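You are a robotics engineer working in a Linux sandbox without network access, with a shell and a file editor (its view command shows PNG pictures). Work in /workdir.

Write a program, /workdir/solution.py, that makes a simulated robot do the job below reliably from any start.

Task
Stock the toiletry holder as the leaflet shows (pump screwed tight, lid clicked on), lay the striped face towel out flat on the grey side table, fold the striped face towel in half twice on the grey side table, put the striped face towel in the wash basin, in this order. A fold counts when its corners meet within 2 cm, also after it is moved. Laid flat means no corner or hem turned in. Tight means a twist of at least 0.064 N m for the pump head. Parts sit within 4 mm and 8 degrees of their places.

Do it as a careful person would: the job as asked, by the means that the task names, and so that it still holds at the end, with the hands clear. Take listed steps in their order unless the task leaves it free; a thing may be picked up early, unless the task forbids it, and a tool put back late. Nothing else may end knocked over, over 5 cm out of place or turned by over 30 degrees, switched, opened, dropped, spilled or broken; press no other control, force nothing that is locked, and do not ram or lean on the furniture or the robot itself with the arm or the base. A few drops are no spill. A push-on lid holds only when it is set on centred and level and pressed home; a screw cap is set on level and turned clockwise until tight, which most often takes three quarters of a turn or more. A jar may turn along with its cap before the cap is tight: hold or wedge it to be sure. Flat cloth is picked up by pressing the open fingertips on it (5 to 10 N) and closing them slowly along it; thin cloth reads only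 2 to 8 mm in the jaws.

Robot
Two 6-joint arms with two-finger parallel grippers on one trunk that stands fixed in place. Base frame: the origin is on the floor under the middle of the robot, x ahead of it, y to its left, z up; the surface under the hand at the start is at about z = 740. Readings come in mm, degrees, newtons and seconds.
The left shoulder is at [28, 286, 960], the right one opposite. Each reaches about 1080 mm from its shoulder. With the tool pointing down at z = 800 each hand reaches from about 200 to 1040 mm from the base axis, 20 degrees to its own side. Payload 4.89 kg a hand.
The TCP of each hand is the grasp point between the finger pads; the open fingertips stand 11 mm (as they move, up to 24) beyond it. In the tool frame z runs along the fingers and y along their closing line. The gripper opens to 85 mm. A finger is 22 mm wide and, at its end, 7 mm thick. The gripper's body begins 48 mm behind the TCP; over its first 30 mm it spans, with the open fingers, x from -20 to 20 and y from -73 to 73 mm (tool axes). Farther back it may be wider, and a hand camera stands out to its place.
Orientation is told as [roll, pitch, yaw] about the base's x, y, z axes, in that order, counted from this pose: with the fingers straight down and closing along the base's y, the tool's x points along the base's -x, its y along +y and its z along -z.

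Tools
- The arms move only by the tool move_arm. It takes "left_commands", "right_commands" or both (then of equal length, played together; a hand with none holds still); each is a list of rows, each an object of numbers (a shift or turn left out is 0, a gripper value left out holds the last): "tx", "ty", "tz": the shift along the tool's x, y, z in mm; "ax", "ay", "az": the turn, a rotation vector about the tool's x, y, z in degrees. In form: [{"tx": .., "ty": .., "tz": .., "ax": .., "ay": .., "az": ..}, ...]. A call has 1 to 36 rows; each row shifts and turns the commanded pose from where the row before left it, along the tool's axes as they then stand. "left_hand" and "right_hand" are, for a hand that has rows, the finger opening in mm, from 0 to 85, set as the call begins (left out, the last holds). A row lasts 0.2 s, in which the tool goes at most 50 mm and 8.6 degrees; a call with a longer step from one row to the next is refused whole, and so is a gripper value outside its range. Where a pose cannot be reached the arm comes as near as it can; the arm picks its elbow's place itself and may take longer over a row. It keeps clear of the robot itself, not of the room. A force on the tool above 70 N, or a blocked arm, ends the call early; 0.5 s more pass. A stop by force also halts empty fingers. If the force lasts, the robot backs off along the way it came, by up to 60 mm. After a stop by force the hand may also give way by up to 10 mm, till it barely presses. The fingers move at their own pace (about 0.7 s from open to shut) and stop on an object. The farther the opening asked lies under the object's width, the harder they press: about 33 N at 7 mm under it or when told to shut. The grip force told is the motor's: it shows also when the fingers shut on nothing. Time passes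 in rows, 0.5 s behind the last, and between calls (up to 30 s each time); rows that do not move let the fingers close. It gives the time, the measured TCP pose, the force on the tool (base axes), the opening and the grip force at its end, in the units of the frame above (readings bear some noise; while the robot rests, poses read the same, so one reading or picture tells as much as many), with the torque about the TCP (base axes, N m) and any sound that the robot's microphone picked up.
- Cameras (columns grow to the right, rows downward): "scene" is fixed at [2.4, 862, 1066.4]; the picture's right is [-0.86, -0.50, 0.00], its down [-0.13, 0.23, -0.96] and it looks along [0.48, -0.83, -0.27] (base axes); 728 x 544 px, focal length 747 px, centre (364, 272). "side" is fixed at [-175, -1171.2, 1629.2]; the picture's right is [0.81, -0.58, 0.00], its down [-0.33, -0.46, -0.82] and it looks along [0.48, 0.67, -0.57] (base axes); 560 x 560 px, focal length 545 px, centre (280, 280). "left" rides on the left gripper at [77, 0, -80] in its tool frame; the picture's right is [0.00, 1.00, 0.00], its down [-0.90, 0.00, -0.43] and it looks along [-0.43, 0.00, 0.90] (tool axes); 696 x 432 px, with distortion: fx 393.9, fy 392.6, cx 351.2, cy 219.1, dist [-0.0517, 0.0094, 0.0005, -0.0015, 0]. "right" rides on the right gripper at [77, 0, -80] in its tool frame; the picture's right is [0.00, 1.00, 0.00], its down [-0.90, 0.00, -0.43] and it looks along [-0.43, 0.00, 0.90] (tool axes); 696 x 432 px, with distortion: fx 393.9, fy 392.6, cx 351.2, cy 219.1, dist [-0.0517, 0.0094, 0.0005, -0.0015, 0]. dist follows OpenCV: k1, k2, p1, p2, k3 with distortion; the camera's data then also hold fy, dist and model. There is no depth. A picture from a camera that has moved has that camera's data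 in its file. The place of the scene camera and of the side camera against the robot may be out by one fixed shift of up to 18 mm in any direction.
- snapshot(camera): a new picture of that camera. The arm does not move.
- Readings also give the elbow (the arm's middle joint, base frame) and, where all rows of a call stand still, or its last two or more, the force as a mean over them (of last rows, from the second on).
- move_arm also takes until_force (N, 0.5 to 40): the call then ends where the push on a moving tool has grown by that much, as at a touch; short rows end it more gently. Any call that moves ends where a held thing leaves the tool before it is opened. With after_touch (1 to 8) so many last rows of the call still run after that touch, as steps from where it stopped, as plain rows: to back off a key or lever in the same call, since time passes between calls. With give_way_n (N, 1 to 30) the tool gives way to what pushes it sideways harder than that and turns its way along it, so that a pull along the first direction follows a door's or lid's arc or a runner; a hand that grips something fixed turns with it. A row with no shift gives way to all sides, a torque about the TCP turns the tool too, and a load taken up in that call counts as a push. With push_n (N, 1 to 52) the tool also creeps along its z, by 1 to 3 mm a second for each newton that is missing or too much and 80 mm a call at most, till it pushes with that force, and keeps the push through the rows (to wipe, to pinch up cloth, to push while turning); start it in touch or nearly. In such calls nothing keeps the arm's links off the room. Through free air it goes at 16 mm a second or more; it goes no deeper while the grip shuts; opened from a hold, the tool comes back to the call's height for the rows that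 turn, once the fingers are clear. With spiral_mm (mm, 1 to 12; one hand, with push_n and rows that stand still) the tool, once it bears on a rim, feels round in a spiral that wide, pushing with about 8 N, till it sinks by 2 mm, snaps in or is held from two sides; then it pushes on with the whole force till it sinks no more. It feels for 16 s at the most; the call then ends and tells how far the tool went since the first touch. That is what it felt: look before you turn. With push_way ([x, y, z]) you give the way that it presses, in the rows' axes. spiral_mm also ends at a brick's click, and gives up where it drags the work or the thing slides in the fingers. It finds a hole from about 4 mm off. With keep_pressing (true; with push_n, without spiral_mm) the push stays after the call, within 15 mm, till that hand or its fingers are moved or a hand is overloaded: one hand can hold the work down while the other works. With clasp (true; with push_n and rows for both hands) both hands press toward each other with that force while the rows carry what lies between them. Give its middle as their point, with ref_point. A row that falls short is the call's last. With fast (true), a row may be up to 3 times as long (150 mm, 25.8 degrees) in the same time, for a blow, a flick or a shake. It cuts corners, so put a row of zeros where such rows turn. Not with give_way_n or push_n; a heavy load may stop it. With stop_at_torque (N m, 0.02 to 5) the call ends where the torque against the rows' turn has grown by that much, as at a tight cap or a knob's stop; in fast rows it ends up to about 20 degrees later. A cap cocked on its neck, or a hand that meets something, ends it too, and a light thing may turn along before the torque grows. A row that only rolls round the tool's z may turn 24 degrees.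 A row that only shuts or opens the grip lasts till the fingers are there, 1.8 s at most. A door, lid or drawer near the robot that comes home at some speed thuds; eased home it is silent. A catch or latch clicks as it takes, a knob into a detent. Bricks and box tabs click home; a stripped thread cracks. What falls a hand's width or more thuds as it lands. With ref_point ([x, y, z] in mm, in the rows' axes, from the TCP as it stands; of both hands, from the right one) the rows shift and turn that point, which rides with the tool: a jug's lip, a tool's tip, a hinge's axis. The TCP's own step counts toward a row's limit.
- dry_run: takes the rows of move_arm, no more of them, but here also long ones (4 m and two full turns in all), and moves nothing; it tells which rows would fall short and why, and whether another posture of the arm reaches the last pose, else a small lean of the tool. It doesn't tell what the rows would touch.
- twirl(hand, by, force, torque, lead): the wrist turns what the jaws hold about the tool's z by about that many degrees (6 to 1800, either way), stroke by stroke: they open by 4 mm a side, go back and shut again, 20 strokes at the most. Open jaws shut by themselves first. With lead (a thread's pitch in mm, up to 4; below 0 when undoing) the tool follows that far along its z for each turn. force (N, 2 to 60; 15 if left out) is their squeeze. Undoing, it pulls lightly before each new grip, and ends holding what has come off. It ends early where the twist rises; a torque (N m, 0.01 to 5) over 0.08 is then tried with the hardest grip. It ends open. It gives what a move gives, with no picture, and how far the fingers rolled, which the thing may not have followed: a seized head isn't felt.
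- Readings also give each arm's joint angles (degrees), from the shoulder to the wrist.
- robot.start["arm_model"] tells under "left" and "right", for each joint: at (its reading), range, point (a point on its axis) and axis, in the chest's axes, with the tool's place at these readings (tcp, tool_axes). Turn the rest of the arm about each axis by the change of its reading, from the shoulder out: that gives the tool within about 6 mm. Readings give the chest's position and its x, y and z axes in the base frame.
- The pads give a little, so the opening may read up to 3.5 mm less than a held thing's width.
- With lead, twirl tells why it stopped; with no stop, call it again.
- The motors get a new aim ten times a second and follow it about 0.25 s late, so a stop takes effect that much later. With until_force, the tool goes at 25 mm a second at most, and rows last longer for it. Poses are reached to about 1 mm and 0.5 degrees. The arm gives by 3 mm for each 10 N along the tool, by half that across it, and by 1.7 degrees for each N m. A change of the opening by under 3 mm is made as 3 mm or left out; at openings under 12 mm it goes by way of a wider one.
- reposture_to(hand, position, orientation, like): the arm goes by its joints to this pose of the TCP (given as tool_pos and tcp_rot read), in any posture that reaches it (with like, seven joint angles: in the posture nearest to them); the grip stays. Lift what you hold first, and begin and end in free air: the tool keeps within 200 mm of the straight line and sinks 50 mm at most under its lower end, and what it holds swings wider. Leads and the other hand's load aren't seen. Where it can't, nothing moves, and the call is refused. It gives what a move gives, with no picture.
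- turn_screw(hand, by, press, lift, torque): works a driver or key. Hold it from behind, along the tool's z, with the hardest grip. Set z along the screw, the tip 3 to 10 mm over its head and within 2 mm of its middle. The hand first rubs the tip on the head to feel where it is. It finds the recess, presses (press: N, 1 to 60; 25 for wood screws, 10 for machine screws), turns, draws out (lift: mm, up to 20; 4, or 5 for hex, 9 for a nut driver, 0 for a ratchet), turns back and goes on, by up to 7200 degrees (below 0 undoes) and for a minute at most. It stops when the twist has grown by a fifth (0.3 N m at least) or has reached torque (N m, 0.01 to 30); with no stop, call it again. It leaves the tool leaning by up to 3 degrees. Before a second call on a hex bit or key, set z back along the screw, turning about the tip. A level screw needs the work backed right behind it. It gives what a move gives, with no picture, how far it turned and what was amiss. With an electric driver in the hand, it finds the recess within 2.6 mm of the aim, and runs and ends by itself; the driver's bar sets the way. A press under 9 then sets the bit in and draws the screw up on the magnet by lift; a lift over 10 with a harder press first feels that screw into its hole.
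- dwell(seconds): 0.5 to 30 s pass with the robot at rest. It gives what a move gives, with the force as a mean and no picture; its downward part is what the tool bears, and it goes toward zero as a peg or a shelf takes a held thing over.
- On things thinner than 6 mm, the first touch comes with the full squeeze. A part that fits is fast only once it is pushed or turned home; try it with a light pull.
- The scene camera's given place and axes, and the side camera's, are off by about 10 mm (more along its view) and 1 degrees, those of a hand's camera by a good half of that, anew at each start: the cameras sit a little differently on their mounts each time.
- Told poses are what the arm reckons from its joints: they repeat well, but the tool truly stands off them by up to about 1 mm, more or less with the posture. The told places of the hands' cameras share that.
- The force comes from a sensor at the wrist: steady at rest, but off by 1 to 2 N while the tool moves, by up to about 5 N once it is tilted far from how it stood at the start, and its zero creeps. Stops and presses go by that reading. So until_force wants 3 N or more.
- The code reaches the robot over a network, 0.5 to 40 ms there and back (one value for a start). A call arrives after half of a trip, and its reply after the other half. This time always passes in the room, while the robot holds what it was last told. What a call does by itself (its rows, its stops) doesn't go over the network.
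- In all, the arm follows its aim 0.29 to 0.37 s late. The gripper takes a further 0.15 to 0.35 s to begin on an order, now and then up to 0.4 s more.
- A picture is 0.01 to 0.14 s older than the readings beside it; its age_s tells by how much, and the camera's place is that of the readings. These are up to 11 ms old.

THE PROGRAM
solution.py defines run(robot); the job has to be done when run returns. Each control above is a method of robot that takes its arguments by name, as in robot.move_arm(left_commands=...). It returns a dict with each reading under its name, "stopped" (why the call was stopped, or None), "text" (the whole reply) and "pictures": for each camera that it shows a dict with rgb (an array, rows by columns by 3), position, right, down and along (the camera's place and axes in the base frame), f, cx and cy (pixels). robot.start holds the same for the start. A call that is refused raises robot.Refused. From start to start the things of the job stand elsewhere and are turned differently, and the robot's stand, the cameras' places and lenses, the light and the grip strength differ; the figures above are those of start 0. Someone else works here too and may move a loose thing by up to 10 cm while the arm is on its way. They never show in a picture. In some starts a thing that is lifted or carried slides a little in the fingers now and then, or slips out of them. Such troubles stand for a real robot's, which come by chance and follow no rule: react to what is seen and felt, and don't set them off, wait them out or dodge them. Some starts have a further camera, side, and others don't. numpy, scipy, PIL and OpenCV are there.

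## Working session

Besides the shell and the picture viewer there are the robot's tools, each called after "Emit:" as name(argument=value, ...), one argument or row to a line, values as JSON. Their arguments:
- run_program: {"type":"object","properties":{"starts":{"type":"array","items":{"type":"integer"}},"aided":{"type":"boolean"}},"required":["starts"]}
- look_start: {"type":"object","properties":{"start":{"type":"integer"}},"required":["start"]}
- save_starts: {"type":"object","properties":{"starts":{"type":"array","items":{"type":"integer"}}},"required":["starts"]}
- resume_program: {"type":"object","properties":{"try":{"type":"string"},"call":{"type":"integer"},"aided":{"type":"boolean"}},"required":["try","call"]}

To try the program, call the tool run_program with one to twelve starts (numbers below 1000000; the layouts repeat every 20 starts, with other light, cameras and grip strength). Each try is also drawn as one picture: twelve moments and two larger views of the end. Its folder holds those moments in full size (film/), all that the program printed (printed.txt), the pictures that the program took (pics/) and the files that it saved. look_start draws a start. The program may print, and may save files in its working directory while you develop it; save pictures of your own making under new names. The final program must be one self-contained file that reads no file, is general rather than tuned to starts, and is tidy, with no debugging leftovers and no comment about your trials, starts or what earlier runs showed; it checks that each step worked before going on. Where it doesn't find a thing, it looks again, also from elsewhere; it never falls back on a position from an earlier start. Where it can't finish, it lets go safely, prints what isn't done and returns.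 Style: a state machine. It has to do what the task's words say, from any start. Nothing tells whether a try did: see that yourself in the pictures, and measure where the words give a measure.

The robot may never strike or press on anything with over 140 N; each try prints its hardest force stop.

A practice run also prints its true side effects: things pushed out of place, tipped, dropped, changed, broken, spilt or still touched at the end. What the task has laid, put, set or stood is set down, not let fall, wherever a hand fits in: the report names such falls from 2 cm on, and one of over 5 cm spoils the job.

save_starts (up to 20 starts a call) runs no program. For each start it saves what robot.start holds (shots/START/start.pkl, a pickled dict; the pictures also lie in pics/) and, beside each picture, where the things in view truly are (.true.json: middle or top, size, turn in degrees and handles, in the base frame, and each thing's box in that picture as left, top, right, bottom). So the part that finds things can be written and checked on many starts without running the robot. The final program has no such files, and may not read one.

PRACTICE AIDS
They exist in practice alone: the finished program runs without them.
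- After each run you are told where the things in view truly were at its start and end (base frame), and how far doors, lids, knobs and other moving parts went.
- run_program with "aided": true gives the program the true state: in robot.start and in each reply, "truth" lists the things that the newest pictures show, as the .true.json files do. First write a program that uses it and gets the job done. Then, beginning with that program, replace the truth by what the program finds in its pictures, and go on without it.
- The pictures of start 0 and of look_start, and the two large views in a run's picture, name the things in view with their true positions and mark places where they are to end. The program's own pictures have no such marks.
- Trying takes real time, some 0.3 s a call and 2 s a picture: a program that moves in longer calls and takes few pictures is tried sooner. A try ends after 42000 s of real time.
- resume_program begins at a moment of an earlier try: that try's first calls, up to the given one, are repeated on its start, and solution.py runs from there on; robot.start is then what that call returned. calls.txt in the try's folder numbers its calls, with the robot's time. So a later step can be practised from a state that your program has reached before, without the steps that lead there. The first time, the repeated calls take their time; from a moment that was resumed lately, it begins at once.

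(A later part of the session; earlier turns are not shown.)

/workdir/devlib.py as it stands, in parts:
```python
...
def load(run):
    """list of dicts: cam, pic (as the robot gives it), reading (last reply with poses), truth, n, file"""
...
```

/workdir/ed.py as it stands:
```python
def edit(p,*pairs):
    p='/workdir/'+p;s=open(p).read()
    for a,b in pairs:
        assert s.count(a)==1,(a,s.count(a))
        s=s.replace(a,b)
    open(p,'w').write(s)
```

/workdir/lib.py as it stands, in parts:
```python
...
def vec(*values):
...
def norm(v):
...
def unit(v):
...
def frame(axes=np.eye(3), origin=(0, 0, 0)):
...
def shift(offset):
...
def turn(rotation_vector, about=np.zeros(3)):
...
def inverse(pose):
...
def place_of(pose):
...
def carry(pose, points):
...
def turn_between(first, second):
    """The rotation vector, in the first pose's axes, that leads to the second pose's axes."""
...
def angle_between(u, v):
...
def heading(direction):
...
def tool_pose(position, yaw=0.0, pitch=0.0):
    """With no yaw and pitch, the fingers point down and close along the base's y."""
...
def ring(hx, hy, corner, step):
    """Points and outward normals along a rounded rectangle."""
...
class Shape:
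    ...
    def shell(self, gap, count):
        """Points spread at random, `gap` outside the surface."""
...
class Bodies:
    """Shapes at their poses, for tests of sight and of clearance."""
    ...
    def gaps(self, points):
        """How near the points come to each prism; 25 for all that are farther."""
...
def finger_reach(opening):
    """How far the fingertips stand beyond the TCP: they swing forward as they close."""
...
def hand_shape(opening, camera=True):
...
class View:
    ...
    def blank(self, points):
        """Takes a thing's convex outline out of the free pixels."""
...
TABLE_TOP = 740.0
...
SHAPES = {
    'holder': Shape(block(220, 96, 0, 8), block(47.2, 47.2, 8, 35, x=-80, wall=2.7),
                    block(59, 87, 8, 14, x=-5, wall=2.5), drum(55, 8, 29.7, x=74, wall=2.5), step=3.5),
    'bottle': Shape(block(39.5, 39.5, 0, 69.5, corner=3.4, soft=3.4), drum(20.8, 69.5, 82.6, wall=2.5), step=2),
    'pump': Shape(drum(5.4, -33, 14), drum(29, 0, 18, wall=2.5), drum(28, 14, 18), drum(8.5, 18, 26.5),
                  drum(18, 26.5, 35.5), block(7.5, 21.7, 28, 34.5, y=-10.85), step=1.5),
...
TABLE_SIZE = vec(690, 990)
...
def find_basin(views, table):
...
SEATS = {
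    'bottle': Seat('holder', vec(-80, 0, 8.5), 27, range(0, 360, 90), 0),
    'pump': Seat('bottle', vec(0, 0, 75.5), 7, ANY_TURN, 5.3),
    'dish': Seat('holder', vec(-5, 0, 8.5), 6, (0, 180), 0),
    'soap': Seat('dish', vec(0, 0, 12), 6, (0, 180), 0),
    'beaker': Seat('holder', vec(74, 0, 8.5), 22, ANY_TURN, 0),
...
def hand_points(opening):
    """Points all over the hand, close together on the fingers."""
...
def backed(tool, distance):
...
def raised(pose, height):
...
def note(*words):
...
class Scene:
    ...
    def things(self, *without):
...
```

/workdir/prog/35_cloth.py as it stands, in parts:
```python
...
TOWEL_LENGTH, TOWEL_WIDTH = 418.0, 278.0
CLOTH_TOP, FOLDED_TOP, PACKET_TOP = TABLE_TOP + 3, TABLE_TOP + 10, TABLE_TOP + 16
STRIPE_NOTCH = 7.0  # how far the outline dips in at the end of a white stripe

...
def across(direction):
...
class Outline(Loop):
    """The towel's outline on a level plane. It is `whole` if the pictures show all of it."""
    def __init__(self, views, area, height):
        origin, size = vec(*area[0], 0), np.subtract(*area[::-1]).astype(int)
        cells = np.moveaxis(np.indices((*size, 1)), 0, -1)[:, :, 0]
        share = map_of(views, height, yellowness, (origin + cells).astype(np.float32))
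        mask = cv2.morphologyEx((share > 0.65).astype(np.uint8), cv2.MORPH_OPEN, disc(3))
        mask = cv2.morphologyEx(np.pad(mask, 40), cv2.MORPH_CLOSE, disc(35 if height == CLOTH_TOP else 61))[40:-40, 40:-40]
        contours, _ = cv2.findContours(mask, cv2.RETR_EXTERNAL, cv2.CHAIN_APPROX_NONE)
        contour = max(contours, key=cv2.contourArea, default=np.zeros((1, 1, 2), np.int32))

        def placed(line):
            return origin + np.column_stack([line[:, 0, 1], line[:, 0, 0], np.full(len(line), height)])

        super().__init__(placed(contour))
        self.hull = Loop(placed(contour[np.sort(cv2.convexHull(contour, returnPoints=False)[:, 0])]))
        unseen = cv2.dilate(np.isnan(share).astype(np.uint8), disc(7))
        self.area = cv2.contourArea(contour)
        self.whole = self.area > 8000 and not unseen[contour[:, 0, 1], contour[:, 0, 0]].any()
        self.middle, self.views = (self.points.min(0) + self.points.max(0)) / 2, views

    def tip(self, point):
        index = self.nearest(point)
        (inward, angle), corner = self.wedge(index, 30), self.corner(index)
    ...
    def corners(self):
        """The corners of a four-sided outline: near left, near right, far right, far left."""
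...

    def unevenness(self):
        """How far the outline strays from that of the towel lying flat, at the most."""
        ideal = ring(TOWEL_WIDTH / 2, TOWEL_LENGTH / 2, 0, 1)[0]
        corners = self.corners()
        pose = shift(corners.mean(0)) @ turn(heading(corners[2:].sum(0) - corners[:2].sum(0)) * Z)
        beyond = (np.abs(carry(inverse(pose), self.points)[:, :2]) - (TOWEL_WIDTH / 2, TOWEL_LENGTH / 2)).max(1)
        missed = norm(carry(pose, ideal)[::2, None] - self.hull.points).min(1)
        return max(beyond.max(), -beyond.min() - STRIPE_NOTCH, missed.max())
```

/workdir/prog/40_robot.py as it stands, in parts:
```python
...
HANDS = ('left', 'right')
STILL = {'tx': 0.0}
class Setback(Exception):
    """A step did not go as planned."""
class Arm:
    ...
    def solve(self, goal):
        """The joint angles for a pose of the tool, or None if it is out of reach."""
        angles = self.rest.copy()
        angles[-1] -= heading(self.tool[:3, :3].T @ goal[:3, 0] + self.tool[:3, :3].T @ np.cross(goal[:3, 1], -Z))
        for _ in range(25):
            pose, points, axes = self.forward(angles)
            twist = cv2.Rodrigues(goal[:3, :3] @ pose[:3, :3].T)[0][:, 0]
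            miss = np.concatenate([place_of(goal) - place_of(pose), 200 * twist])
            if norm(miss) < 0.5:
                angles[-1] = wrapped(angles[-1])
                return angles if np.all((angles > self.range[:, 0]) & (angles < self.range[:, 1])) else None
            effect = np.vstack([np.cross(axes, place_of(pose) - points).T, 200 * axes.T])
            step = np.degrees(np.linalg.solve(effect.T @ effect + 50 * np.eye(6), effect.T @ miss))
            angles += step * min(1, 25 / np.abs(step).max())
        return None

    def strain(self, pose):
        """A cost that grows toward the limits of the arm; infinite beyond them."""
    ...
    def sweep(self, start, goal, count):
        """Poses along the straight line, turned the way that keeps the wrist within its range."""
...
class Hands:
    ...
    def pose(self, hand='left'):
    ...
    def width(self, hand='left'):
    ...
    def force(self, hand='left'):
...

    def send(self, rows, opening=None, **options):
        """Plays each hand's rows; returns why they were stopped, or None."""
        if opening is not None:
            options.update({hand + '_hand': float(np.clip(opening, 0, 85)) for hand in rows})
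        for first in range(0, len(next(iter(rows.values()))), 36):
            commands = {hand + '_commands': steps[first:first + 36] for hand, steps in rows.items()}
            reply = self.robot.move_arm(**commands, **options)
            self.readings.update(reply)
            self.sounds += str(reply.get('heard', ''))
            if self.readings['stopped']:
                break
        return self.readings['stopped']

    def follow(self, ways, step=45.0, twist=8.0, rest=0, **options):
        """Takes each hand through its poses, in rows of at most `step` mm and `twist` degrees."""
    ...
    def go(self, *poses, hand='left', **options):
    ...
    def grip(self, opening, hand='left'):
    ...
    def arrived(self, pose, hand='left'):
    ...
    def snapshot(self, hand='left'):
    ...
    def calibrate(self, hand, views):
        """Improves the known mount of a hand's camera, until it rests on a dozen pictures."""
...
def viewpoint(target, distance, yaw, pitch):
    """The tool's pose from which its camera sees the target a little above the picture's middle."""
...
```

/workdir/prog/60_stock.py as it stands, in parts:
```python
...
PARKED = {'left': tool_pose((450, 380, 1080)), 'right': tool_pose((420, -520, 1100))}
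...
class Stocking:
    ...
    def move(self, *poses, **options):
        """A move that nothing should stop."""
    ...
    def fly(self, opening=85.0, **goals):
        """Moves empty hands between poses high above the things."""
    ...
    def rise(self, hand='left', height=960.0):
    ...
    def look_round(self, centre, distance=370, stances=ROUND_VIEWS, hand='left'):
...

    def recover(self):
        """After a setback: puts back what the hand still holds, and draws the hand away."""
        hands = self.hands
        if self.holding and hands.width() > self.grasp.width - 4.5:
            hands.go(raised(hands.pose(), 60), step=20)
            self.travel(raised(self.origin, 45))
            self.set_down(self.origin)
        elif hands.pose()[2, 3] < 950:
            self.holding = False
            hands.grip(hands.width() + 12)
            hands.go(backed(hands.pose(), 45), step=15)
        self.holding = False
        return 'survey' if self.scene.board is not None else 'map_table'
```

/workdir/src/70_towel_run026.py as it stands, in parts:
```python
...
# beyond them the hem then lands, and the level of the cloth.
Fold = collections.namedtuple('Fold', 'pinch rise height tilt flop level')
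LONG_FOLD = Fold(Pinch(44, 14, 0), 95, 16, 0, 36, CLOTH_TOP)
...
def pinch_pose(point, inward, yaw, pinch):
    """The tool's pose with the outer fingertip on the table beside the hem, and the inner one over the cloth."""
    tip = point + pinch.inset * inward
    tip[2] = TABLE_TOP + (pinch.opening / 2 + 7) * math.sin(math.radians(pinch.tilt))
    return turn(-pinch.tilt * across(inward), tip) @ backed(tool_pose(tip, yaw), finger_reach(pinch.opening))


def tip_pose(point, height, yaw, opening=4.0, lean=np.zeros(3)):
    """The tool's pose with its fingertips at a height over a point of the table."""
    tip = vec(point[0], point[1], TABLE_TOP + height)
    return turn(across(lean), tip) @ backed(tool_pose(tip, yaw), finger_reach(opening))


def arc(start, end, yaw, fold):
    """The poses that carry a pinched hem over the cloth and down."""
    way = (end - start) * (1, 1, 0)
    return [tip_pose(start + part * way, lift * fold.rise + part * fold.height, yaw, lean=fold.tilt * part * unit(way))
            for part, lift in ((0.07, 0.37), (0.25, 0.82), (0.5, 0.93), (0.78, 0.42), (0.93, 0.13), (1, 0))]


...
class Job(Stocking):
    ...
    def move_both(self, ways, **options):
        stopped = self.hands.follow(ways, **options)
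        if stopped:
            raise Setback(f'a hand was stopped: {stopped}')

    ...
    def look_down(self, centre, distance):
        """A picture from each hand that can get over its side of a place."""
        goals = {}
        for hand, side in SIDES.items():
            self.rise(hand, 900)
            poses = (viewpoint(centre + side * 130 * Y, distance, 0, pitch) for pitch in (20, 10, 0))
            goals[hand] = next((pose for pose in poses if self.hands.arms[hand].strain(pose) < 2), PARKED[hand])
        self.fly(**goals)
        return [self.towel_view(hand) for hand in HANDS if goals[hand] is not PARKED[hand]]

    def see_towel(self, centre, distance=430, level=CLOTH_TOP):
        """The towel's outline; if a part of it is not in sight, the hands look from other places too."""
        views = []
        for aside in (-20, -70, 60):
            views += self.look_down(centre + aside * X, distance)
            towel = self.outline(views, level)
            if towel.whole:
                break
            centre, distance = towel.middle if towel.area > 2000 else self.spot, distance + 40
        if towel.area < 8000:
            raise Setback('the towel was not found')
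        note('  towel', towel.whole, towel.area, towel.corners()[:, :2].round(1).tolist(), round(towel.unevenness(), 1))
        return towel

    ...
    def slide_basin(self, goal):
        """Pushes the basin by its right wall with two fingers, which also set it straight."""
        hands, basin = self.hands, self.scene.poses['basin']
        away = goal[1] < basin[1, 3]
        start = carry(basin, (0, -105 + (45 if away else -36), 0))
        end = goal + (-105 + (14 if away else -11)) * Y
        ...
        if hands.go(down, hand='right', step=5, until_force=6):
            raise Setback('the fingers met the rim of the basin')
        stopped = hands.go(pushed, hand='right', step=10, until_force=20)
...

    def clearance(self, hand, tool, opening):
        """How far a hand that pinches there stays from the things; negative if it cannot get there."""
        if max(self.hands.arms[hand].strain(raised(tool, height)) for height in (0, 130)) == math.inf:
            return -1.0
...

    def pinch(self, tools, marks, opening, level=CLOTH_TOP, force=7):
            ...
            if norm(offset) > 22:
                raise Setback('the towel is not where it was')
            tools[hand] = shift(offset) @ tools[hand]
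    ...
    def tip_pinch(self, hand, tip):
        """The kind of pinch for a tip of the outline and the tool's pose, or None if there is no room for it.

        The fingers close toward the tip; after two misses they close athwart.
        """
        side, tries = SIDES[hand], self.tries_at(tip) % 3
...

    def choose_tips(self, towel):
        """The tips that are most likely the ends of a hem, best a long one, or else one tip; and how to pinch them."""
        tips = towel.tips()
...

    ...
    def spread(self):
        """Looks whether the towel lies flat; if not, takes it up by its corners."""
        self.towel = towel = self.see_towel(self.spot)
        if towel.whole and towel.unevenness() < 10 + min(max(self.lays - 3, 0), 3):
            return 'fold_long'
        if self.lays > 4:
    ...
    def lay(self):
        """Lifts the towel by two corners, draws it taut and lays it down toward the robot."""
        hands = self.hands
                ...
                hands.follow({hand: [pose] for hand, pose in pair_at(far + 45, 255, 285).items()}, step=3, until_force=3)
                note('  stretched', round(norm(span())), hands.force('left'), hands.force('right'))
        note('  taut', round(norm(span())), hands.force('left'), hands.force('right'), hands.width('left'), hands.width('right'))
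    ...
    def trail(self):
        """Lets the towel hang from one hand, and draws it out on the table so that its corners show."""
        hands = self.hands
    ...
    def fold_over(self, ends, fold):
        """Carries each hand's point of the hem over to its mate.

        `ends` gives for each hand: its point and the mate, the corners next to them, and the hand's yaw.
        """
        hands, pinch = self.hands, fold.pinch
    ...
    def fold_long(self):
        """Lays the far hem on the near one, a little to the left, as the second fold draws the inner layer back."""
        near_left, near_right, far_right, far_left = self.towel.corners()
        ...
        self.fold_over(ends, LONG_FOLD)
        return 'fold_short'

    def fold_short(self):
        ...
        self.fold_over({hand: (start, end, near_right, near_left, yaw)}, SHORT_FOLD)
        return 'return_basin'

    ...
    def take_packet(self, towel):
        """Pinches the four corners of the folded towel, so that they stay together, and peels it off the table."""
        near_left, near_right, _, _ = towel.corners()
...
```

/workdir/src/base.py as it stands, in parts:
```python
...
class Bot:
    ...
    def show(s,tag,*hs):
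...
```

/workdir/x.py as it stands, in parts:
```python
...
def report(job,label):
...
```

```bash
cd /workdir; export OMP_NUM_THREADS=1 OPENBLAS_NUM_THREADS=1; cat > prog/70_towel.py <<'E'


# ---------------------------------------------------------------------------------------------
# The states that deal with the towel
# ---------------------------------------------------------------------------------------------

SIDES = {'left': 1, 'right': -1}
TOWEL_STEPS = ('laid out flat', 'folded once', 'folded twice', 'put in the basin')
MOST_LAYS = 18
P = dict(stroke=0, spoil=0)

# A pinch: the opening of the fingers, how far inside the hem their middle is, how far they lean, how
# hard they press, and the least that the jaws read with all layers in them.
Pinch = collections.namedtuple('Pinch', 'opening inset tilt force least')
CORNER_PINCH, ATHWART_PINCH = Pinch(40, 10, 9, 7, 1), Pinch(40, 14, 0, 7, 1)
STACK_PINCH, MIDDLE_PINCH = Pinch(60, 20, 12, 10, 7.5), Pinch(50, 0, 0, 10, 1)

# A fold: its pinch, the height of its arc, the fingers' height and lean where they let go, how far
# beyond them the hem then lands, and the level of the cloth.
Fold = collections.namedtuple('Fold', 'pinch rise height tilt flop level')
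LONG_FOLD = Fold(Pinch(44, 14, 0, 7, 1), 95, 16, 0, 36, CLOTH_TOP)
SHORT_FOLD = Fold(Pinch(50, 16, 6, 7, 5.5), 145, 28, 20, 34, FOLDED_TOP)


def pinch_pose(point, inward, yaw, pinch):
    """The tool's pose with the outer fingertip on the table beside the hem, and the inner one over the cloth."""
    tip = point + pinch.inset * inward
    tip[2] = TABLE_TOP + (pinch.opening / 2 + 7) * math.sin(math.radians(pinch.tilt))
    return turn(-pinch.tilt * across(inward), tip) @ backed(tool_pose(tip, yaw), finger_reach(pinch.opening))


def tip_pose(point, height, yaw, opening=4.0, lean=np.zeros(3)):
    """The tool's pose with its fingertips at a height over a point of the table."""
    tip = vec(point[0], point[1], TABLE_TOP + height)
    return turn(across(lean), tip) @ backed(tool_pose(tip, yaw), finger_reach(opening))


def arc(start, end, yaw, fold):
    """The poses that carry a pinched hem over the cloth and down."""
    way = (end - start) * (1, 1, 0)
    return [tip_pose(start + part * way, lift * fold.rise + part * fold.height, yaw, lean=fold.tilt * part * unit(way))
            for part, lift in ((0.07, 0.37), (0.25, 0.82), (0.5, 0.93), (0.78, 0.42), (0.93, 0.13), (1, 0))]


def packet_way(place, outward):
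    """The poses that draw the folded towel, hanging by its corners, down on a place; the corners point `outward`."""
    way = ((-150, 300), (-150, 250), (-135, 220), (-95, 185), (5, 72), (55, 24), (100, 14))
    return [tip_pose(place + run * outward, height + place[2] - TABLE_TOP, heading(outward) - 90, 10) for run, height in way]


def hands_apart(left, right):
    return Bodies([(hand_shape(45), left)]).gaps(carry(right, hand_points(45))).min() >= 20


class Job(Stocking):
    """The whole job: after the stocking come the states for the towel."""

    def __init__(self, robot):
        super().__init__(robot)
        self.spot = self.basin_home = self.basin_away = self.towel = None
        self.tried, self.bunched = [], []
        self.lays = self.towel_steps = 0

    def move_both(self, ways, **options):
        stopped = self.hands.follow(ways, **options)
        if stopped:
            raise Setback(f'a hand was stopped: {stopped}')

    def towel_view(self, hand):
        return self.without_leaflet(self.hands.snapshot(hand))

    def without_leaflet(self, view):
        """Blanks out the leaflet, whose drawings have the towel's colour."""
        face = [(0, y, z) for y in np.linspace(-222, 222, 9) for z in np.linspace(0, 310, 9)]
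        view.blank(carry(self.scene.poses['leaflet'], face))
        return view

    def outline(self, views, height=CLOTH_TOP):
        middle = self.scene.table[:2, 3]
        return Outline(views, (middle - TABLE_SIZE / 2 + 8, middle + TABLE_SIZE / 2 - 8), height)

    def look_down(self, centre, distance):
        """A picture from each hand that can get over its side of a place."""
        goals = {}
        for hand, side in SIDES.items():
            self.rise(hand, 900)
            poses = (viewpoint(centre + side * 130 * Y, distance, 0, pitch) for pitch in (20, 10, 0))
            goals[hand] = next((pose for pose in poses if self.hands.arms[hand].strain(pose) < 2), PARKED[hand])
        self.fly(**goals)
        return [self.towel_view(hand) for hand in HANDS if goals[hand] is not PARKED[hand]]

    def see_towel(self, centre, distance=430, level=CLOTH_TOP):
        """The towel's outline; if a part of it is not in sight, the hands look from other places too."""
        views = []
        for aside in (-20, -70, 60):
            views += self.look_down(centre + aside * X, distance)
            towel = self.outline(views, level)
            if towel.whole:
                break
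            centre, distance = towel.middle if towel.area > 2000 else self.spot - 150 * Y, distance + 40
        if towel.area < 8000:
            raise Setback('the towel was not found')
        note('  towel', towel.whole, towel.area, towel.corners()[:, :2].round(1).tolist(), round(towel.unevenness(), 1), np.round(towel.size()))
        return towel

    def see_basin(self):
        """The basin's pose; if it is not where it was, the right hand looks from other places too."""
        scene, views = self.scene, []
        self.rise()
        self.fly(left=PARKED['left'])
        self.rise('right')
        places = [(carry(scene.table, (x, y, 0)), stances) for x, y, stances in
                  ((-110, -220, ((-70, 10), (0, -10), (0, 35), (70, 10))), (-110, -330, [(0, 15)]), (60, -330, [(0, 15)]))]
        if 'basin' in scene.poses:
            places.insert(0, (place_of(scene.poses['basin']), [(0, 15), (-50, 10)]))
        for centre, stances in places:
            views += self.look_round(centre, 400, stances, 'right')
            if 'basin' not in scene.poses:
                if len(stances) > 1:
                    continue
                self.hands.calibrate('right', views)
            basin, share = find_basin(views, scene.table)
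            note('  basin', basin is not None and (place_of(basin), heading(basin[:3, 0])), share)
            if share > 0.22:
                scene.poses['basin'] = basin
                return basin
        raise Setback('the basin was not found')

    def slide_basin(self, y):
        """Pushes the basin by its right wall with two fingers, which also set it straight."""
        hands, basin = self.hands, self.scene.poses['basin']
        away = y < basin[1, 3]
        start = carry(basin, (0, -105 + (45 if away else -36), 0))
        end = vec(basin[0, 3], y - 105 + (14 if away else -11), 0)
        ways = [[tip_pose(start, 150, yaw, 85), tip_pose(start, 32, yaw, 85), tip_pose(end, 32, yaw, 85)] for yaw in (-90, 90)]
        over, down, pushed = min(ways, key=lambda way: sum(map(hands.arms['right'].strain, way)))
        self.fly(right=over)
        self.move(raised(down, 35), hand='right')
        if hands.go(down, hand='right', step=5, until_force=6):
            raise Setback('the fingers met the rim of the basin')
        stopped = hands.go(pushed, hand='right', step=10, until_force=20)
        note('  pushed', stopped, hands.force('right'))
        self.move(shift((6 if away else -6) * Y) @ hands.pose('right'), raised(hands.pose('right'), 120), hand='right')
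        self.scene.poses['basin'] = shift((basin[0, 3], y, TABLE_TOP))

    def map_towel(self):
        """Chooses the place for the towel, between the board and the basin, and how far the basin must give way."""
        scene, basin = self.scene, self.see_basin()
        near = scene.table[0, 3] - TABLE_SIZE[0] / 2
        x = near + np.clip(scene.poses['leaflet'][0, 3] - near - TOWEL_WIDTH - 68, 25, 105) + TOWEL_WIDTH / 2
        rims = np.vstack([carry(scene.board, ring(160, 120, 0, 10)[0]), carry(scene.poses['holder'], ring(110, 48, 0, 10)[0])])
        rims = np.vstack([rims, *(carry(scene.poses[name], SHAPES[name].shell(0, 50)) for name in SEATS if name in scene.poses)])
        left = rims[np.abs(rims[:, 0] - x) < TOWEL_WIDTH / 2 + 50, 1].min() - 30
        wanted = left - TOWEL_LENGTH - 80 - 105
        self.basin_home = basin[1, 3]
        self.basin_away = min(max(wanted, scene.table[1, 3] - TABLE_SIZE[1] / 2 + 45), self.basin_home)
        self.spot = vec(x, left - TOWEL_LENGTH / 2 + np.clip(self.basin_away - wanted - 12, -12, 24) / 2, TABLE_TOP)
        note('  room', self.spot, wanted - basin[1, 3], self.basin_away - basin[1, 3])
        return 'make_room'

    def make_room(self):
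        """Pushes the basin aside until the towel can lie flat."""
        if self.see_basin()[1, 3] < self.basin_away + 10:
            return 'spread'
        self.slide_basin(self.basin_away)
        return 'make_room'

    def return_basin(self):
        """Pushes the basin back until it is in its own place."""
        if self.see_basin()[1, 3] > self.basin_home - 25:
            return 'stow'
        self.slide_basin(self.basin_home)
        return 'return_basin'

    def clearance(self, hand, tool, opening):
        """How far a hand that pinches there stays from the things; negative if it cannot get there."""
        arm = self.hands.arms[hand]
        if max(arm.strain(raised(tool, height)) for height in (0, 130)) == math.inf or arm.solve(tool)[-1] < -110:
            return -1.0
        points = np.vstack([hand_points(width) for width in range(opening, 0, -14)])
        return Bodies(self.scene.things()).gaps(carry(tool, points)).min()

    def pinch(self, tools, marks, pinch, level=CLOTH_TOP):
        """Presses the open fingertips on the cloth and closes them.

        On the way down each hand checks that its mark, a tip of the outline, is still in its place.
        """
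        hands = self.hands
        self.tried += marks.values()
        idle = {hand: PARKED[hand] for hand in HANDS if hand not in tools}
        self.fly(pinch.opening, **idle, **{hand: raised(tool, 130) for hand, tool in tools.items()})
        for hand, mark in marks.items():
            offsets = [(tip.place - mark) * (1, 1, 0) for tip in self.outline([self.towel_view(hand)], level).tips()]
            offset = min(offsets, key=norm, default=100 * X)
            note('  hover', hand, offset[:2].round(1))
            if norm(offset) > 22:
                raise Setback('the towel is not where it was')
            tools[hand] = shift(offset) @ tools[hand]
        self.move_both({hand: [raised(tool, 45)] for hand, tool in tools.items()})
        landing = dict(tools)
        while landing and hands.follow({hand: [raised(tool, 3)] for hand, tool in landing.items()}, step=5, until_force=4):
            del landing[max(landing, key=lambda hand: hands.force(hand)[2])]
        hands.send({hand: [STILL] * 3 for hand in tools}, push_n=pinch.force)
        note('  pressed', [(hands.force(hand)[2], (place_of(hands.pose(hand)) - place_of(tool)).round(1).tolist()) for hand, tool in tools.items()])
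        hands.send({hand: [STILL] for hand in tools}, 0, push_n=pinch.force)
        note('  pinched', [(hands.width(hand), (place_of(hands.pose(hand)) - place_of(tool)).round(1).tolist()) for hand, tool in tools.items()])
        if min(map(hands.width, tools)) < pinch.least:
            self.let_go(tools, pinch.opening - 10)
            raise Setback('the fingers did not catch the cloth')

    def let_go(self, names, opening):
        hands = self.hands
        note('  let go', [(hands.width(hand), place_of(hands.pose(hand)).tolist(), hands.force(hand).tolist()) for hand in names])
        hands.send({hand: [STILL] for hand in names}, opening)
        hands.follow({hand: [raised(hands.pose(hand), 70)] for hand in names}, step=14)

    def tries_at(self, point):
        return sum(int(norm((place - point)[:2]) < 20) for place in self.tried)

    def tip_pinch(self, hand, tip):
        """The kind of pinch for a tip of the outline and the tool's pose, or None if there is no room for it.

        The fingers close toward the tip; after two misses they close athwart.
        """
        side, tries = SIDES[hand], self.tries_at(tip.place) % 3
        pinch = CORNER_PINCH._replace(inset=CORNER_PINCH.inset + 3 * tries)
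        ways = [(ATHWART_PINCH, 0, 90)] * (tries == 2) + [(pinch, twist, twist) for twist in (0, 15, -15, 30, -30, 45, -45)]
        for half_turn, (pinch, twist, closing) in itertools.product((0, 180), ways):
            inward = carry(turn(twist * Z), tip.inward)
            point = tip.place + 17 * (tip.inward - (tip.inward @ inward) * inward)
            yaw = side * (heading(tip.inward) + closing + 90) % 180
            yaw -= math.copysign(half_turn, yaw - 60)
            tool = pinch_pose(point, inward, side * yaw, pinch)
            if abs(yaw - 60) < 121 and self.clearance(hand, tool, pinch.opening) > 4:
                return pinch, tool
        return None

    def choose_tips(self, towel):
        """The tips that are most likely the ends of a hem, best a long one, or else one tip; and how to pinch them."""
        tips = towel.tips()
        note('  tips', [(*tip.place[:2].round().tolist(), round(heading(tip.inward)), tip.plain) for tip in tips])
        doubt = 100 if self.lays or self.tried else 25

        def cost(choice):
            first, second = (list(choice.values())[end] for end in (0, -1))
            line = second.place - first.place
            excess = norm(line) - TOWEL_LENGTH
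            opposite = first.plain and second.plain and max(angle_between(first.inward, line), angle_between(second.inward, -line)) < 22
            doubts = sum(doubt * (not tip.plain) + 20 * self.tries_at(tip.place) for tip in choice.values())
            return max(2 * excess - 20, -0.5 * excess, 0) + doubts + 120 * opposite + 0.015 * (first.place + second.place)[0]

        choices = [{hand: tip} for hand in HANDS for tip in tips if SIDES[hand] * (tip.place - self.spot)[1] > -60]
        if self.lays % 4 < 3 or towel.area > 0.7 * TOWEL_LENGTH * TOWEL_WIDTH:
            choices += [dict(zip(HANDS, pair)) for pair in itertools.permutations(tips, 2)
                        if norm(pair[0].place - pair[1].place) > 140 and angle_between(pair[0].place - pair[1].place, Y) < 90]
        for choice in sorted(choices, key=cost):
            pinches = {hand: self.tip_pinch(hand, tip) for hand, tip in choice.items()}
            if all(pinches.values()) and (len(pinches) == 1 or hands_apart(*(tool for _, tool in pinches.values()))):
                return choice, pinches
        return {}, {}

    def spread(self):
        """Looks whether the towel lies flat; if not, takes it up by its corners."""
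        self.towel = towel = self.see_towel(self.spot)
        self.towel_steps = int(towel.whole and towel.unevenness() < 10 + np.clip(self.lays - 3, 0, 3))
        if self.towel_steps:
            return 'fold_long'
        if self.lays >= MOST_LAYS:
            return 'give_up'
        tips, pinches = self.choose_tips(towel)
        if not tips or self.in_basin(towel.middle):
            return 'fetch'
        self.bunched = [hand for hand, (pinch, _) in pinches.items() if pinch is ATHWART_PINCH]
        tools = {hand: tool for hand, (_, tool) in pinches.items()}
        note('  chosen', {hand: (*tip.place[:2].round().tolist(), round(heading(tools[hand][:3, 1]) - 90)) for hand, tip in tips.items()}, self.bunched)
        self.pinch(tools, {hand: tip.place for hand, tip in tips.items()}, CORNER_PINCH)
        self.tried = []
        self.lays += 1
        return 'lay' if len(tools) == 2 else 'trail'

    def lay(self):
        """Lifts the towel by two corners, draws it taut and lays it down toward the robot."""
        hands = self.hands

        def pair_at(x, half, height):
            return {hand: tip_pose(self.spot + (x + 80 * (hand in self.bunched and x < 0), side * half, 0), height, 60 * side,
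                                   lean=min(310 - height, 0) / 3.5 * X) for hand, side in SIDES.items()}

        def span():
            return place_of(hands.pose('left')) - place_of(hands.pose('right'))

        far, near, widest = TOWEL_WIDTH / 2, -TOWEL_WIDTH / 2, TOWEL_LENGTH / 2
        half = np.clip(norm(span()) / 2 - 12, 110, widest)
        starts, goals = {hand: raised(hands.pose(hand), 100) for hand in HANDS}, pair_at(far + 45, half, 285)
        middle = np.mean([place_of(pose) for pose in (*starts.values(), *goals.values())], 0)
        halfway = {hand: frame((start @ turn(turn_between(start, goals[hand]) / 2))[:3, :3],
                               middle + SIDES[hand] * half * unit(unit(span()) + Y)) for hand, start in starts.items()}
        hands.follow({hand: [starts[hand], halfway[hand], goals[hand]] for hand in HANDS}, step=35)
        if not all(hands.arrived(goals[hand], hand) for hand in HANDS):
            return 'trail'
        for _ in range(3):
            slack = hands.force('right')[1] - hands.force('left')[1] < 2.5 and norm(span()) < 2 * widest
            if slack and len(hands.holders()) == 2:
                hands.follow({hand: [pose] for hand, pose in pair_at(far + 45, widest + 3, 285).items()}, step=3, until_force=3)
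                note('  stretched', round(norm(span())), hands.force('left'), hands.force('right'))
        note('  taut', round(norm(span())), hands.force('left'), hands.force('right'), hands.width('left'), hands.width('right'))
        if len(hands.holders()) < 2:
            return 'trail'
        turning = max(near + 50, 400 - self.spot[0])
        way = [(far + 45, 285), (far + 15, 265), (far - 30, 210), (turning + 40, 210), (turning, 310), (far + 45, 300),
               (far + 45, 285), (far + 15, 270), (far - 30, 240)]
        if norm(span()) < 320:  # by a short hem it is too long for the room, and gets a pleat
            way = [(x, height + TOWEL_LENGTH - TOWEL_WIDTH) for x, height in way] + [(far - 110, 295), (far - 40, 225)]
        way = [pair_at(x, norm(span()) / 2 - 3, height) for x, height in way + [(near + 60, 50), (near + 25, 19), (near + 5, 7)]]
        if hands.follow({hand: [poses[hand] for poses in way] for hand in HANDS}, step=30) and hands.pose()[2, 3] > 820:
            return 'trail'
        if P['stroke']:
            hands.send({hand: [STILL] for hand in HANDS}, 24)
            report(self, 'opened')
            out = 36 if P['stroke'] == 1 else 24
            hands.follow({hand: [raised(way[-1][hand], -0.5) @ shift(side * out * Y)] for hand, side in SIDES.items()}, step=9)
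            if P['stroke'] == 2:
                hands.send({hand: [STILL] * 3 for hand in HANDS}, push_n=5)
        self.let_go(HANDS, 24)
        return 'spread'

    def trail(self):
        """Lets the towel hang from one hand, and draws it out on the table so that its corners show."""
        hands = self.hands
        for hand in hands.holders()[:1]:
            side, other = SIDES[hand], HANDS[hand == 'left']
            hands.grip(60, other)
            self.rise(other, 1050)
            self.fly(**{other: PARKED[other]})
            start, end = self.spot + (70, -side * 130, 0), self.spot + (-100, side * 195, 0)
            way = [(0, 460, 35), (0.1, 410, 30)] * int(hands.pose(hand)[2, 3] < 820) + [(0.9, 45, 0), (1, 7, 0)]
            way = [tip_pose(start + part * (end - start), height, 60 * side, lean=lean * unit(end - start))
                   for part, height, lean in way]
            note('  trail', [round(hands.arms[hand].strain(pose), 1) for pose in way])
            self.rise(hand, 860)
            self.move(*(pose for pose in way if hands.arms[hand].strain(pose) < math.inf), hand=hand, step=35)
            self.let_go([hand], 24)
        return 'spread'

    def in_basin(self, points, margin=0.0):
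        return bool(np.all(np.abs(carry(inverse(self.scene.poses['basin']), points)[..., :2]) < vec(160, 105) + margin))

    def fetch(self):
        """Takes the towel by its middle, from wherever no corner can be pinched, and brings it to its place."""
        self.lays += 1
        hand = 'left' if self.towel.middle[1] > self.spot[1] + 100 else 'right'
        tools = [pinch_pose(self.towel.core, X, yaw, MIDDLE_PINCH) for yaw in (90, -90, 45, -45, 0)]
        tool = max(tools, key=lambda tool: min(self.clearance(hand, raised(tool, 8), MIDDLE_PINCH.opening), 3.5))
        self.pinch({hand: tool}, {}, MIDDLE_PINCH)
        self.rise(hand, 1080)
        self.lay_packet(packet_way(self.spot + (-55, 60, 0), Y), hand)
        return 'make_room'

    def fold_over(self, ends, fold):
        """Carries each hand's point of the hem over to its mate.

        `ends` gives for each hand: its point and the mate, the corners next to them, and the hand's yaw.
        """
        hands, pinch = self.hands, fold.pinch
        ways = {hand: unit(end - start) for hand, (start, end, *_) in ends.items()}
        tools = {hand: pinch_pose(start, ways[hand], yaw, pinch) for hand, (start, *_, yaw) in ends.items()}
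        note('  clear', [round(self.clearance(hand, tool, pinch.opening)) for hand, tool in tools.items()])
        self.pinch(tools, {hand: end[2] for hand, end in ends.items()}, pinch, fold.level)
        starts = {hand: place_of(hands.pose(hand)) for hand in ends}
        goals = {hand: end - (fold.flop + 0.38 * pinch.opening) * ways[hand] for hand, (_, end, *_) in ends.items()}
        self.move_both({hand: arc(starts[hand], goals[hand], ends[hand][-1], fold)[:4] for hand in ends}, step=30)
        for hand, (_, end, _, mate, _) in ends.items():
            points = self.outline([self.towel_view(hand)], fold.level).points - mate
            ahead, aside = points @ ways[hand], points @ unit(end - mate - (end - mate) @ ways[hand] * ways[hand])
            hem = ahead[(np.abs(ahead) < 45) & (aside > 18) & (aside < 60)]
            note('  mate', hand, mate[:2], len(hem), len(hem) and (np.median(hem) * ways[hand])[:2])
            if len(hem) > 20:
                goals[hand] = end + (np.median(hem) - (end - mate) @ ways[hand] - fold.flop) * ways[hand]
        self.move_both({hand: arc(starts[hand], goals[hand], ends[hand][-1], fold)[4:] for hand in ends}, step=15)
        self.let_go(ends, pinch.opening - 20)

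    def fold_long(self):
        """Lays the far hem on the near one, a little to the left, as the second fold draws the inner layer back."""
        near_left, near_right, far_right, far_left = self.towel.corners()
        hem = unit(far_left + near_left - far_right - near_right)
        middle = (near_left + near_right) / 2 + 10 * hem
        half = norm(far_left - far_right) / 2 - 16
        ends = {}
        for hand, far, near in (('left', far_left, near_left), ('right', far_right, near_right)):
            side = SIDES[hand]
            start, end = far - 16 * side * hem, middle + side * half * unit(near_left - near_right)
            ends[hand] = start, end, far, near, heading(hem) - 90 + 90 * side
        self.fold_over(ends, LONG_FOLD)
        return 'fold_short'

    def fold_short(self):
        """Checks the first fold, and lays the right end on the left one."""
        towel = self.see_towel(self.spot - 68 * X, 350, FOLDED_TOP)
        if not towel.measures(FOLDED_SIZE, 13):
            return 'make_room'
        self.towel_steps = 2
        near_left, near_right, far_right, far_left = towel.corners()
        start, end = near_right + 64 * unit(far_right - near_right), near_left + 66 * unit(far_left - near_left)
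        yaw = heading(near_left - near_right) - 90
        poses = [pinch_pose(start, unit(end - start), yaw, SHORT_FOLD.pinch), *arc(start, end, yaw, SHORT_FOLD)]
        hand = min(HANDS, key=lambda hand: max(map(self.hands.arms[hand].strain, poses)) + (hand == 'left'))
        self.fold_over({hand: (start, end, near_right, near_left, yaw)}, SHORT_FOLD)
        return 'return_basin'

    def take_packet(self, towel):
        """Pinches the four corners of the folded towel, so that they stay together, and peels it off the table."""
        near_left, near_right, _, _ = towel.corners()
        pinch = STACK_PINCH._replace(inset=STACK_PINCH.inset + 3 * min(self.tries_at(near_left), 2))
        for angle in (42, 49, 56, 63):
            inward = carry(turn(angle * Z), unit(near_right - near_left))
            yaw = heading(inward) + 90
            tool = pinch_pose(near_left, inward, yaw, pinch)
            note('  clear', angle, round(self.clearance('right', tool, pinch.opening)))
            if self.clearance('right', tool, pinch.opening) > 4:
                break
        self.pinch({'right': tool}, {'right': near_left}, pinch, PACKET_TOP)
        report(self, 'pinched')
        start = place_of(self.hands.pose('right'))
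        way = [tip_pose(start + run * inward, height, yaw) for run, height in ((10, 63), (63, 165), (100, 240), (100, 300))]
        self.move(*way, hand='right', step=30)
        report(self, 'hanging')

    def lay_packet(self, way, hand='right'):
        self.move(*self.hands.arms[hand].sweep(self.hands.pose(hand), way[0], 4), hand=hand, step=30, rest=3)
        self.move(*way[1:], hand=hand, step=22)
        note('  let go', self.hands.width(hand), place_of(self.hands.pose(hand)), self.hands.force(hand))
        report(self, 'down')
        self.hands.grip(40, hand)
        self.move(raised(way[-1], 120), hand=hand, step=12)

    def stow(self):
        """Checks the second fold, and lays the folded towel lengthwise in the basin."""
        towel = self.see_towel(self.spot + (-68, 100, 0), 350, PACKET_TOP)
        if self.in_basin(towel.middle):
            return 'finish'
        if not towel.measures(PACKET_SIZE, 13):
            return 'make_room'
        self.towel_steps = 3
        self.take_packet(towel)
        basin = self.scene.poses['basin']
        ways = [packet_way(carry(basin, (0, 0, 4)), carry(turn(angle * Z), basin[:3, 0])) for angle in (34, 214)]
        self.lay_packet(min(ways, key=lambda way: max(map(self.hands.arms['right'].strain, way))))
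        return 'finish'

    def finish(self):
        """Checks that the towel lies in the basin, still folded."""
        views = []
        for distance, aside in ((380, -20), (430, -60), (430, 40)):
            centre = place_of(self.scene.poses['basin']) + aside * X
            views += map(self.without_leaflet, self.look_round(centre, distance, [(0, 20)], 'right'))
            self.towel = towel = self.outline(views, PACKET_TOP + 4)
            note('  final', towel.whole, np.round(towel.size()), towel.area, np.abs(carry(inverse(self.scene.poses['basin']), towel.points)[:, :2]).max(0))
            if towel.measures(PACKET_SIZE, 22) and self.in_basin(towel.points, 10) and not P['spoil']:
                self.towel_steps = 4
                return 'done'
        P['spoil'] = 0
        self.towel_steps = 0
        return 'fetch' if towel.area > 8000 else 'make_room'

    def put_down(self):
        """Lowers whatever the hands hold until it rests, and lets it go."""
        hands, holders = self.hands, self.hands.holders()
        if holders:
            height = min(hands.pose(hand)[2, 3] for hand in holders) - TABLE_TOP - 35
            hands.follow({hand: [raised(hands.pose(hand), -max(height, 0))] for hand in holders}, step=5, until_force=4)
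            self.let_go(holders, max(map(hands.width, holders)) + 22)

    def recover(self, failed):
        """After a setback in a state: frees the hands and returns the state to go on with."""
        if hasattr(Stocking, failed):
            return self.put_back()
        self.put_down()
        return 'spread' if failed in ('lay', 'trail', 'fetch', 'fold_long') else failed

    def give_up(self):
        """Lets go, leaves the basin in its place and takes the hands away."""
        self.put_down()
        if self.basin_home is not None:
            self.return_basin()
        for hand in HANDS:
            self.rise(hand)
        self.fly(**PARKED)
        return 'done'

    def undone(self):
        scene = self.scene
        return ([f'the {name} is not in its place' for name in SEATS if name not in scene.seated] +
                [f'the {name} is not fastened' for name in SEATS if SEATS[name].travel and name not in scene.fastened] +
                [f'the towel is not {step}' for step in TOWEL_STEPS[self.towel_steps:]])
E
cat > prog/80_run.py <<'E'


# ---------------------------------------------------------------------------------------------
# Running the states
# ---------------------------------------------------------------------------------------------

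MOST_STATES = 300
MOST_SETBACKS = 12  # in one state, with one part


def run(robot):
    job, state, failed, setbacks = Job(robot), 'map_table', None, collections.Counter()
    for count in itertools.count():
        if state == 'done':
            break
        if count > MOST_STATES or max(setbacks.values(), default=0) > MOST_SETBACKS:
            state, failed = 'give_up', None
        trace(job, state, failed)
        try:
            state, failed = job.recover(failed) if failed else getattr(job, state)(), None
        except Exception as trouble:  # also a refused call, or a picture that cannot be made sense of
            print(f'{state}: {trouble}')
            traced(trouble)
            setbacks[state, job.part] += 1
            state, failed = 'done' if state == 'give_up' else state, state
    undone = job.undone()
    print('Not done: ' + '; '.join(undone) + '.' if undone else 'The job is done.')
E
python - <<'E'
from ed import edit
edit('prog/40_robot.py',
("""        \"\"\"The joint angles for a pose of the tool, or None if it is out of reach.\"\"\"""","""        \"\"\"The joint angles for a pose of the tool, whatever their ranges; None if the arm is too short.\"\"\""""),
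("return angles if np.all((angles > self.range[:, 0]) & (angles < self.range[:, 1])) else None","return angles"),
("""            if self.readings['stopped']:
                break
        return self.readings['stopped']
""","""            if reply['stopped'] or 'out of reach' in reply['text']:
                return reply['stopped'] or 'out of reach'
        return None
"""),
("""    def send(self, rows""","""    def holders(self):
        \"\"\"The hands that have something in their jaws.\"\"\"
        return [hand for hand in HANDS if self.width(hand) > 1 and self.readings[hand + '_grip_force'] > 5]

    def send(self, rows"""))
edit('prog/60_stock.py',("""    def recover(self):
        \"\"\"After a setback: puts back""","""    def put_back(self):
        \"\"\"After a setback: puts back"""))
edit('prog/35_cloth.py',
("STRIPE_NOTCH =","FOLDED_SIZE, PACKET_SIZE = (141, 421), (147, 196)  # the yellow outline, folded once and twice\nSTRIPE_NOTCH ="),
("""        self.middle, self.views = (self.points.min(0) + self.points.max(0)) / 2, views
""","""        self.middle, self.views = (self.points.min(0) + self.points.max(0)) / 2, views
        depth = cv2.distanceTransform(mask, cv2.DIST_L2, 3)
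        self.core = origin + (*np.unravel_index(depth.argmax(), depth.shape), height)
"""),
("""    def unevenness(self):""","""    def size(self):
        return sorted(cv2.minAreaRect(self.points[:, :2].astype(np.float32))[1])

    def measures(self, size, slack):
        \"\"\"Whether the outline is a rectangle of about that size.\"\"\"
        return self.whole and np.abs(np.subtract(self.size(), size)).max() < slack and self.area > 0.83 * np.prod(self.size())

    def unevenness(self):"""))
E
grep -n "range" prog/40_robot.py | head; python - <<'E'
import pickle
s=pickle.load(open('/workdir/runs/026_start0/state_000_map_table.pkl','rb'))
print(s['start']['arm_model']['left']['range'],s['start']['arm_model']['right']['range'])
E
```

```text
19:        self.rest, self.range = np.array(model['at'])[real], np.array(model['range'])[real]
34:        """The joint angles for a pose of the tool, whatever their ranges; None if the arm is too short."""
37:        for _ in range(25):
54:        room = np.minimum(angles - self.range[:, 0], self.range[:, 1] - angles)
63:        """Poses along the straight line, turned the way that keeps the wrist within its range."""
110:        for first in range(0, len(next(iter(rows.values()))), 36):
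127:                for _ in range(count):
[[-170.0, 170.0], [-95.0, 112.0], [0.0, 0.0], [2.0, 164.0], [-66.0, 273.0], [-170.0, 170.0], [-175.0, 175.0]] [[-170.0, 170.0], [-95.0, 112.0], [0.0, 0.0], [2.0, 164.0], [-66.0, 273.0], [-170.0, 170.0], [-175.0, 175.0]]
```

```bash
cd /workdir; python - <<'E'
import json,glob,re,collections
for f in sorted(glob.glob('runs/02[2-6]*/log.jsonl')):
    run=f.split('/')[1]
    S=[(m[1],int(m[2])) for m in (re.match(r'== (\w+) \w+ (\d+)',l) for l in open(f'runs/{run}/notes.txt')) if m]
    for l in open(f):
        try:d=json.loads(l)
        except: break
        r=d['reply'];k=d.get('args',{})
        if r.get('stopped') and 'until_force' not in k or r.get('stopped') and 'left' in str(r['stopped']) and 'tool' in r['stopped'] and 'push' not in r['stopped']:
            st=[(s,n) for s,n in S if n<d['n']]
            print(run,d['n'],st[-1] if st else '',r['stopped'][:90],r['left_grip_width'],r['right_grip_width'])
E
```

```text
022_start0 47 ('lay', 45) stopped in row 29 (left hand): the force on the tool changed by as much as was asked; the  2.3 5.9
022_start0 101 ('lay', 99) stopped in row 8 (left hand): the force on the tool changed by as much as was asked; the c 2.9 4.3
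022_start0 121 ('lay', 120) stopped in row 6 (right hand): the held thing left the tool; the commanded pose is now the 3.6 0.0
022_start0 142 ('lay', 138) stopped in row 6 (right hand): the held thing left the tool; the commanded pose is now the 2.9 0.7
022_start1 46 ('lay', 44) stopped in row 27 (left hand): the force on the tool changed by as much as was asked; the  2.4 2.8
022_start1 65 ('lay', 64) stopped in row 14 (left hand): the held thing left the tool; the commanded pose is now the 0.0 3.2
022_start1 84 ('lay', 83) stopped in row 11 (left hand): the held thing left the tool; the commanded pose is now the 0.8 4.8
022_start1 102 ('lay', 100) stopped in row 18 (left hand): the force on the tool changed by as much as was asked; the  4.4 4.0
022_start1 115 ('spread', 105) stopped in row 5 (left hand): the force on the tool changed by as much as was asked; the c 40.0 40.4
022_start1 134 ('lay', 133) stopped in row 3 (right hand): the held thing left the tool; the commanded pose is now the 3.2 0.0
022_start1 154 ('lay', 152) stopped in row 22 (left hand): the force on the tool changed by as much as was asked; the  3.6 3.6
022_start10 46 ('lay', 44) stopped in row 27 (left hand): the force on the tool changed by as much as was asked; the  2.4 4.1
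022_start10 63 ('lay', 61) stopped in row 10 (left hand): the force on the tool changed by as much as was asked; the  2.4 4.1
022_start10 103 ('lay', 101) stopped in row 10 (left hand): the force on the tool changed by as much as was asked; the  2.8 2.4
022_start10 140 ('lay', 138) stopped in row 8 (left hand): the force on the tool changed by as much as was asked; the c 2.0 2.4
022_start11 46 ('lay', 44) stopped in row 27 (left hand): the force on the tool changed by as much as was asked; the  2.3 2.9
022_start11 96 ('lay', 95) stopped in row 3 (right hand): the held thing left the tool; the commanded pose is now the 2.9 0.8
022_start11 112 ('spread', 103) stopped in row 9 (left hand): the force on the tool changed by as much as was asked; the c 40.4 40.0
022_start11 116 ('lay', 115) stopped in row 9 (right hand): the held thing left the tool; the commanded pose is now the 6.8 0.0
022_start11 134 ('lay', 133) stopped in row 3 (right hand): the held thing left the tool; the commanded pose is now the 4.4 0.8
022_start12 46 ('lay', 44) stopped in row 27 (left hand): the force on the tool changed by as much as was asked; the  2.4 3.2
022_start13 46 ('lay', 44) stopped in row 28 (left hand): the force on the tool changed by as much as was asked; the  2.4 4.0
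022_start13 47 ('lay', 44) stopped in row 3 (left hand): the force on the tool changed by as much as was asked; the c 2.4 3.5
022_start15 47 ('lay', 45) stopped in row 26 (left hand): the force on the tool changed by as much as was asked; the  2.3 3.5
022_start15 68 ('lay', 66) stopped in row 13 (left hand): the force on the tool changed by as much as was asked; the  2.0 4.3
022_start15 87 ('spread', 72) stopped in row 1 (right hand): the force on the tool passed its limit at 70 N (the reading 20.9 4.1
022_start15 89 ('lay', 87) stopped in row 22 (left hand): the force on the tool changed by as much as was asked; the  4.1 4.1
022_start15 107 ('lay', 105) stopped in row 13 (left hand): the force on the tool changed by as much as was asked; the  2.0 2.3
022_start15 128 ('lay', 126) stopped in row 7 (left hand): the force on the tool changed by as much as was asked; the c 2.0 2.3
022_start15 148 ('lay', 145) stopped in row 3 (left hand): the force on the tool changed by as much as was asked; the c 2.0 3.5
022_start18 46 ('lay', 44) stopped in row 31 (left hand): the force on the tool changed by as much as was asked; the  2.4 4.0
022_start18 64 ('lay', 62) stopped in row 8 (left hand): the force on the tool changed by as much as was asked; the c 2.0 3.2
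022_start18 66 ('lay', 62) stopped in row 2 (left hand): the held thing left the tool; the commanded pose is now the  0.0 3.2
022_start18 86 ('lay', 84) stopped in row 18 (left hand): the force on the tool changed by as much as was asked; the  4.0 2.0
022_start18 173 ('lay', 171) stopped in row 14 (left hand): the force on the tool changed by as much as was asked; the  4.0 4.0
022_start19 46 ('lay', 44) stopped in row 27 (left hand): the force on the tool changed by as much as was asked; the  2.7 3.3
022_start6 46 ('lay', 44) stopped in row 28 (left hand): the force on the tool changed by as much as was asked; the  2.8 3.2
022_start8 64 ('lay', 62) stopped in row 10 (left hand): the force on the tool changed by as much as was asked; the  2.4 2.0
022_start9 46 ('lay', 44) stopped in row 26 (left hand): the force on the tool changed by as much as was asked; the  2.4 2.7
023_start10 48 ('lay', 46) stopped in row 22 (left hand): the force on the tool changed by as much as was asked; the  2.0 2.4
023_start10 49 ('lay', 46) stopped in row 4 (left hand): the force on the tool changed by as much as was asked; the c 2.4 2.4
023_start10 68 ('lay', 66) stopped in row 9 (left hand): the force on the tool changed by as much as was asked; the c 2.4 2.4
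023_start15 46 ('lay', 45) stopped in row 13 (right hand): the held thing left the tool; the commanded pose is now th 2.3 0.0
023_start15 88 ('lay', 86) stopped in row 12 (left hand): the force on the tool changed by as much as was asked; the  2.3 4.3
023_start15 107 ('lay', 106) stopped in row 3 (right hand): the held thing left the tool; the commanded pose is now the 2.3 4.9
023_start15 108 ('lay', 106) stopped in row 9 (left hand): the force on the tool changed by as much as was asked; the c 2.3 4.9
023_start18 47 ('lay', 45) stopped in row 29 (left hand): the force on the tool changed by as much as was asked; the  2.4 3.6
023_start2 47 ('lay', 45) stopped in row 34 (left hand): the force on the tool changed by as much as was asked; the  2.2 2.2
023_start3 48 ('lay', 46) stopped in row 29 (left hand): the force on the tool changed by as much as was asked; the  2.4 2.4
023_start3 67 ('lay', 65) stopped in row 6 (left hand): the force on the tool changed by as much as was asked; the c 2.7 2.7
023_start4 47 ('lay', 45) stopped in row 29 (left hand): the force on the tool changed by as much as was asked; the  2.9 2.3
023_start7 65 ('lay', 63) stopped in row 13 (left hand): the force on the tool changed by as much as was asked; the  2.4 4.9
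026_start1 45 ('lay', 44) stopped in row 15 (right hand): the held thing left the tool; the commanded pose is now th 2.4 0.4
026_start1 85 ('lay', 83) stopped in row 7 (left hand): the force on the tool changed by as much as was asked; the c 2.4 2.4
026_start10 46 ('lay', 44) stopped in row 28 (left hand): the force on the tool changed by as much as was asked; the  2.4 2.8
026_start11 53 ('lay', 52) stopped in row 7 (left hand): the held thing left the tool; the commanded pose is now the  0.0 3.2
026_start11 125 ('spread', 123) stopped in row 2 (left hand): the held thing left the tool; the commanded pose is now the  23.7 24.4
026_start18 46 ('lay', 44) stopped in row 28 (left hand): the force on the tool changed by as much as was asked; the  2.4 3.2
026_start2 100 ('lay', 98) stopped in row 8 (left hand): the force on the tool changed by as much as was asked; the c 3.0 4.1
026_start2 123 ('lay', 121) stopped in row 6 (left hand): the force on the tool changed by as much as was asked; the c 2.2 3.3
026_start3 83 ('lay', 81) stopped in row 6 (left hand): the force on the tool changed by as much as was asked; the c 4.9 2.4
026_start5 46 ('lay', 44) stopped in row 30 (left hand): the force on the tool changed by as much as was asked; the  2.5 2.5
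026_start7 46 ('lay', 44) stopped in row 29 (left hand): the force on the tool changed by as much as was asked; the  2.4 3.1
```

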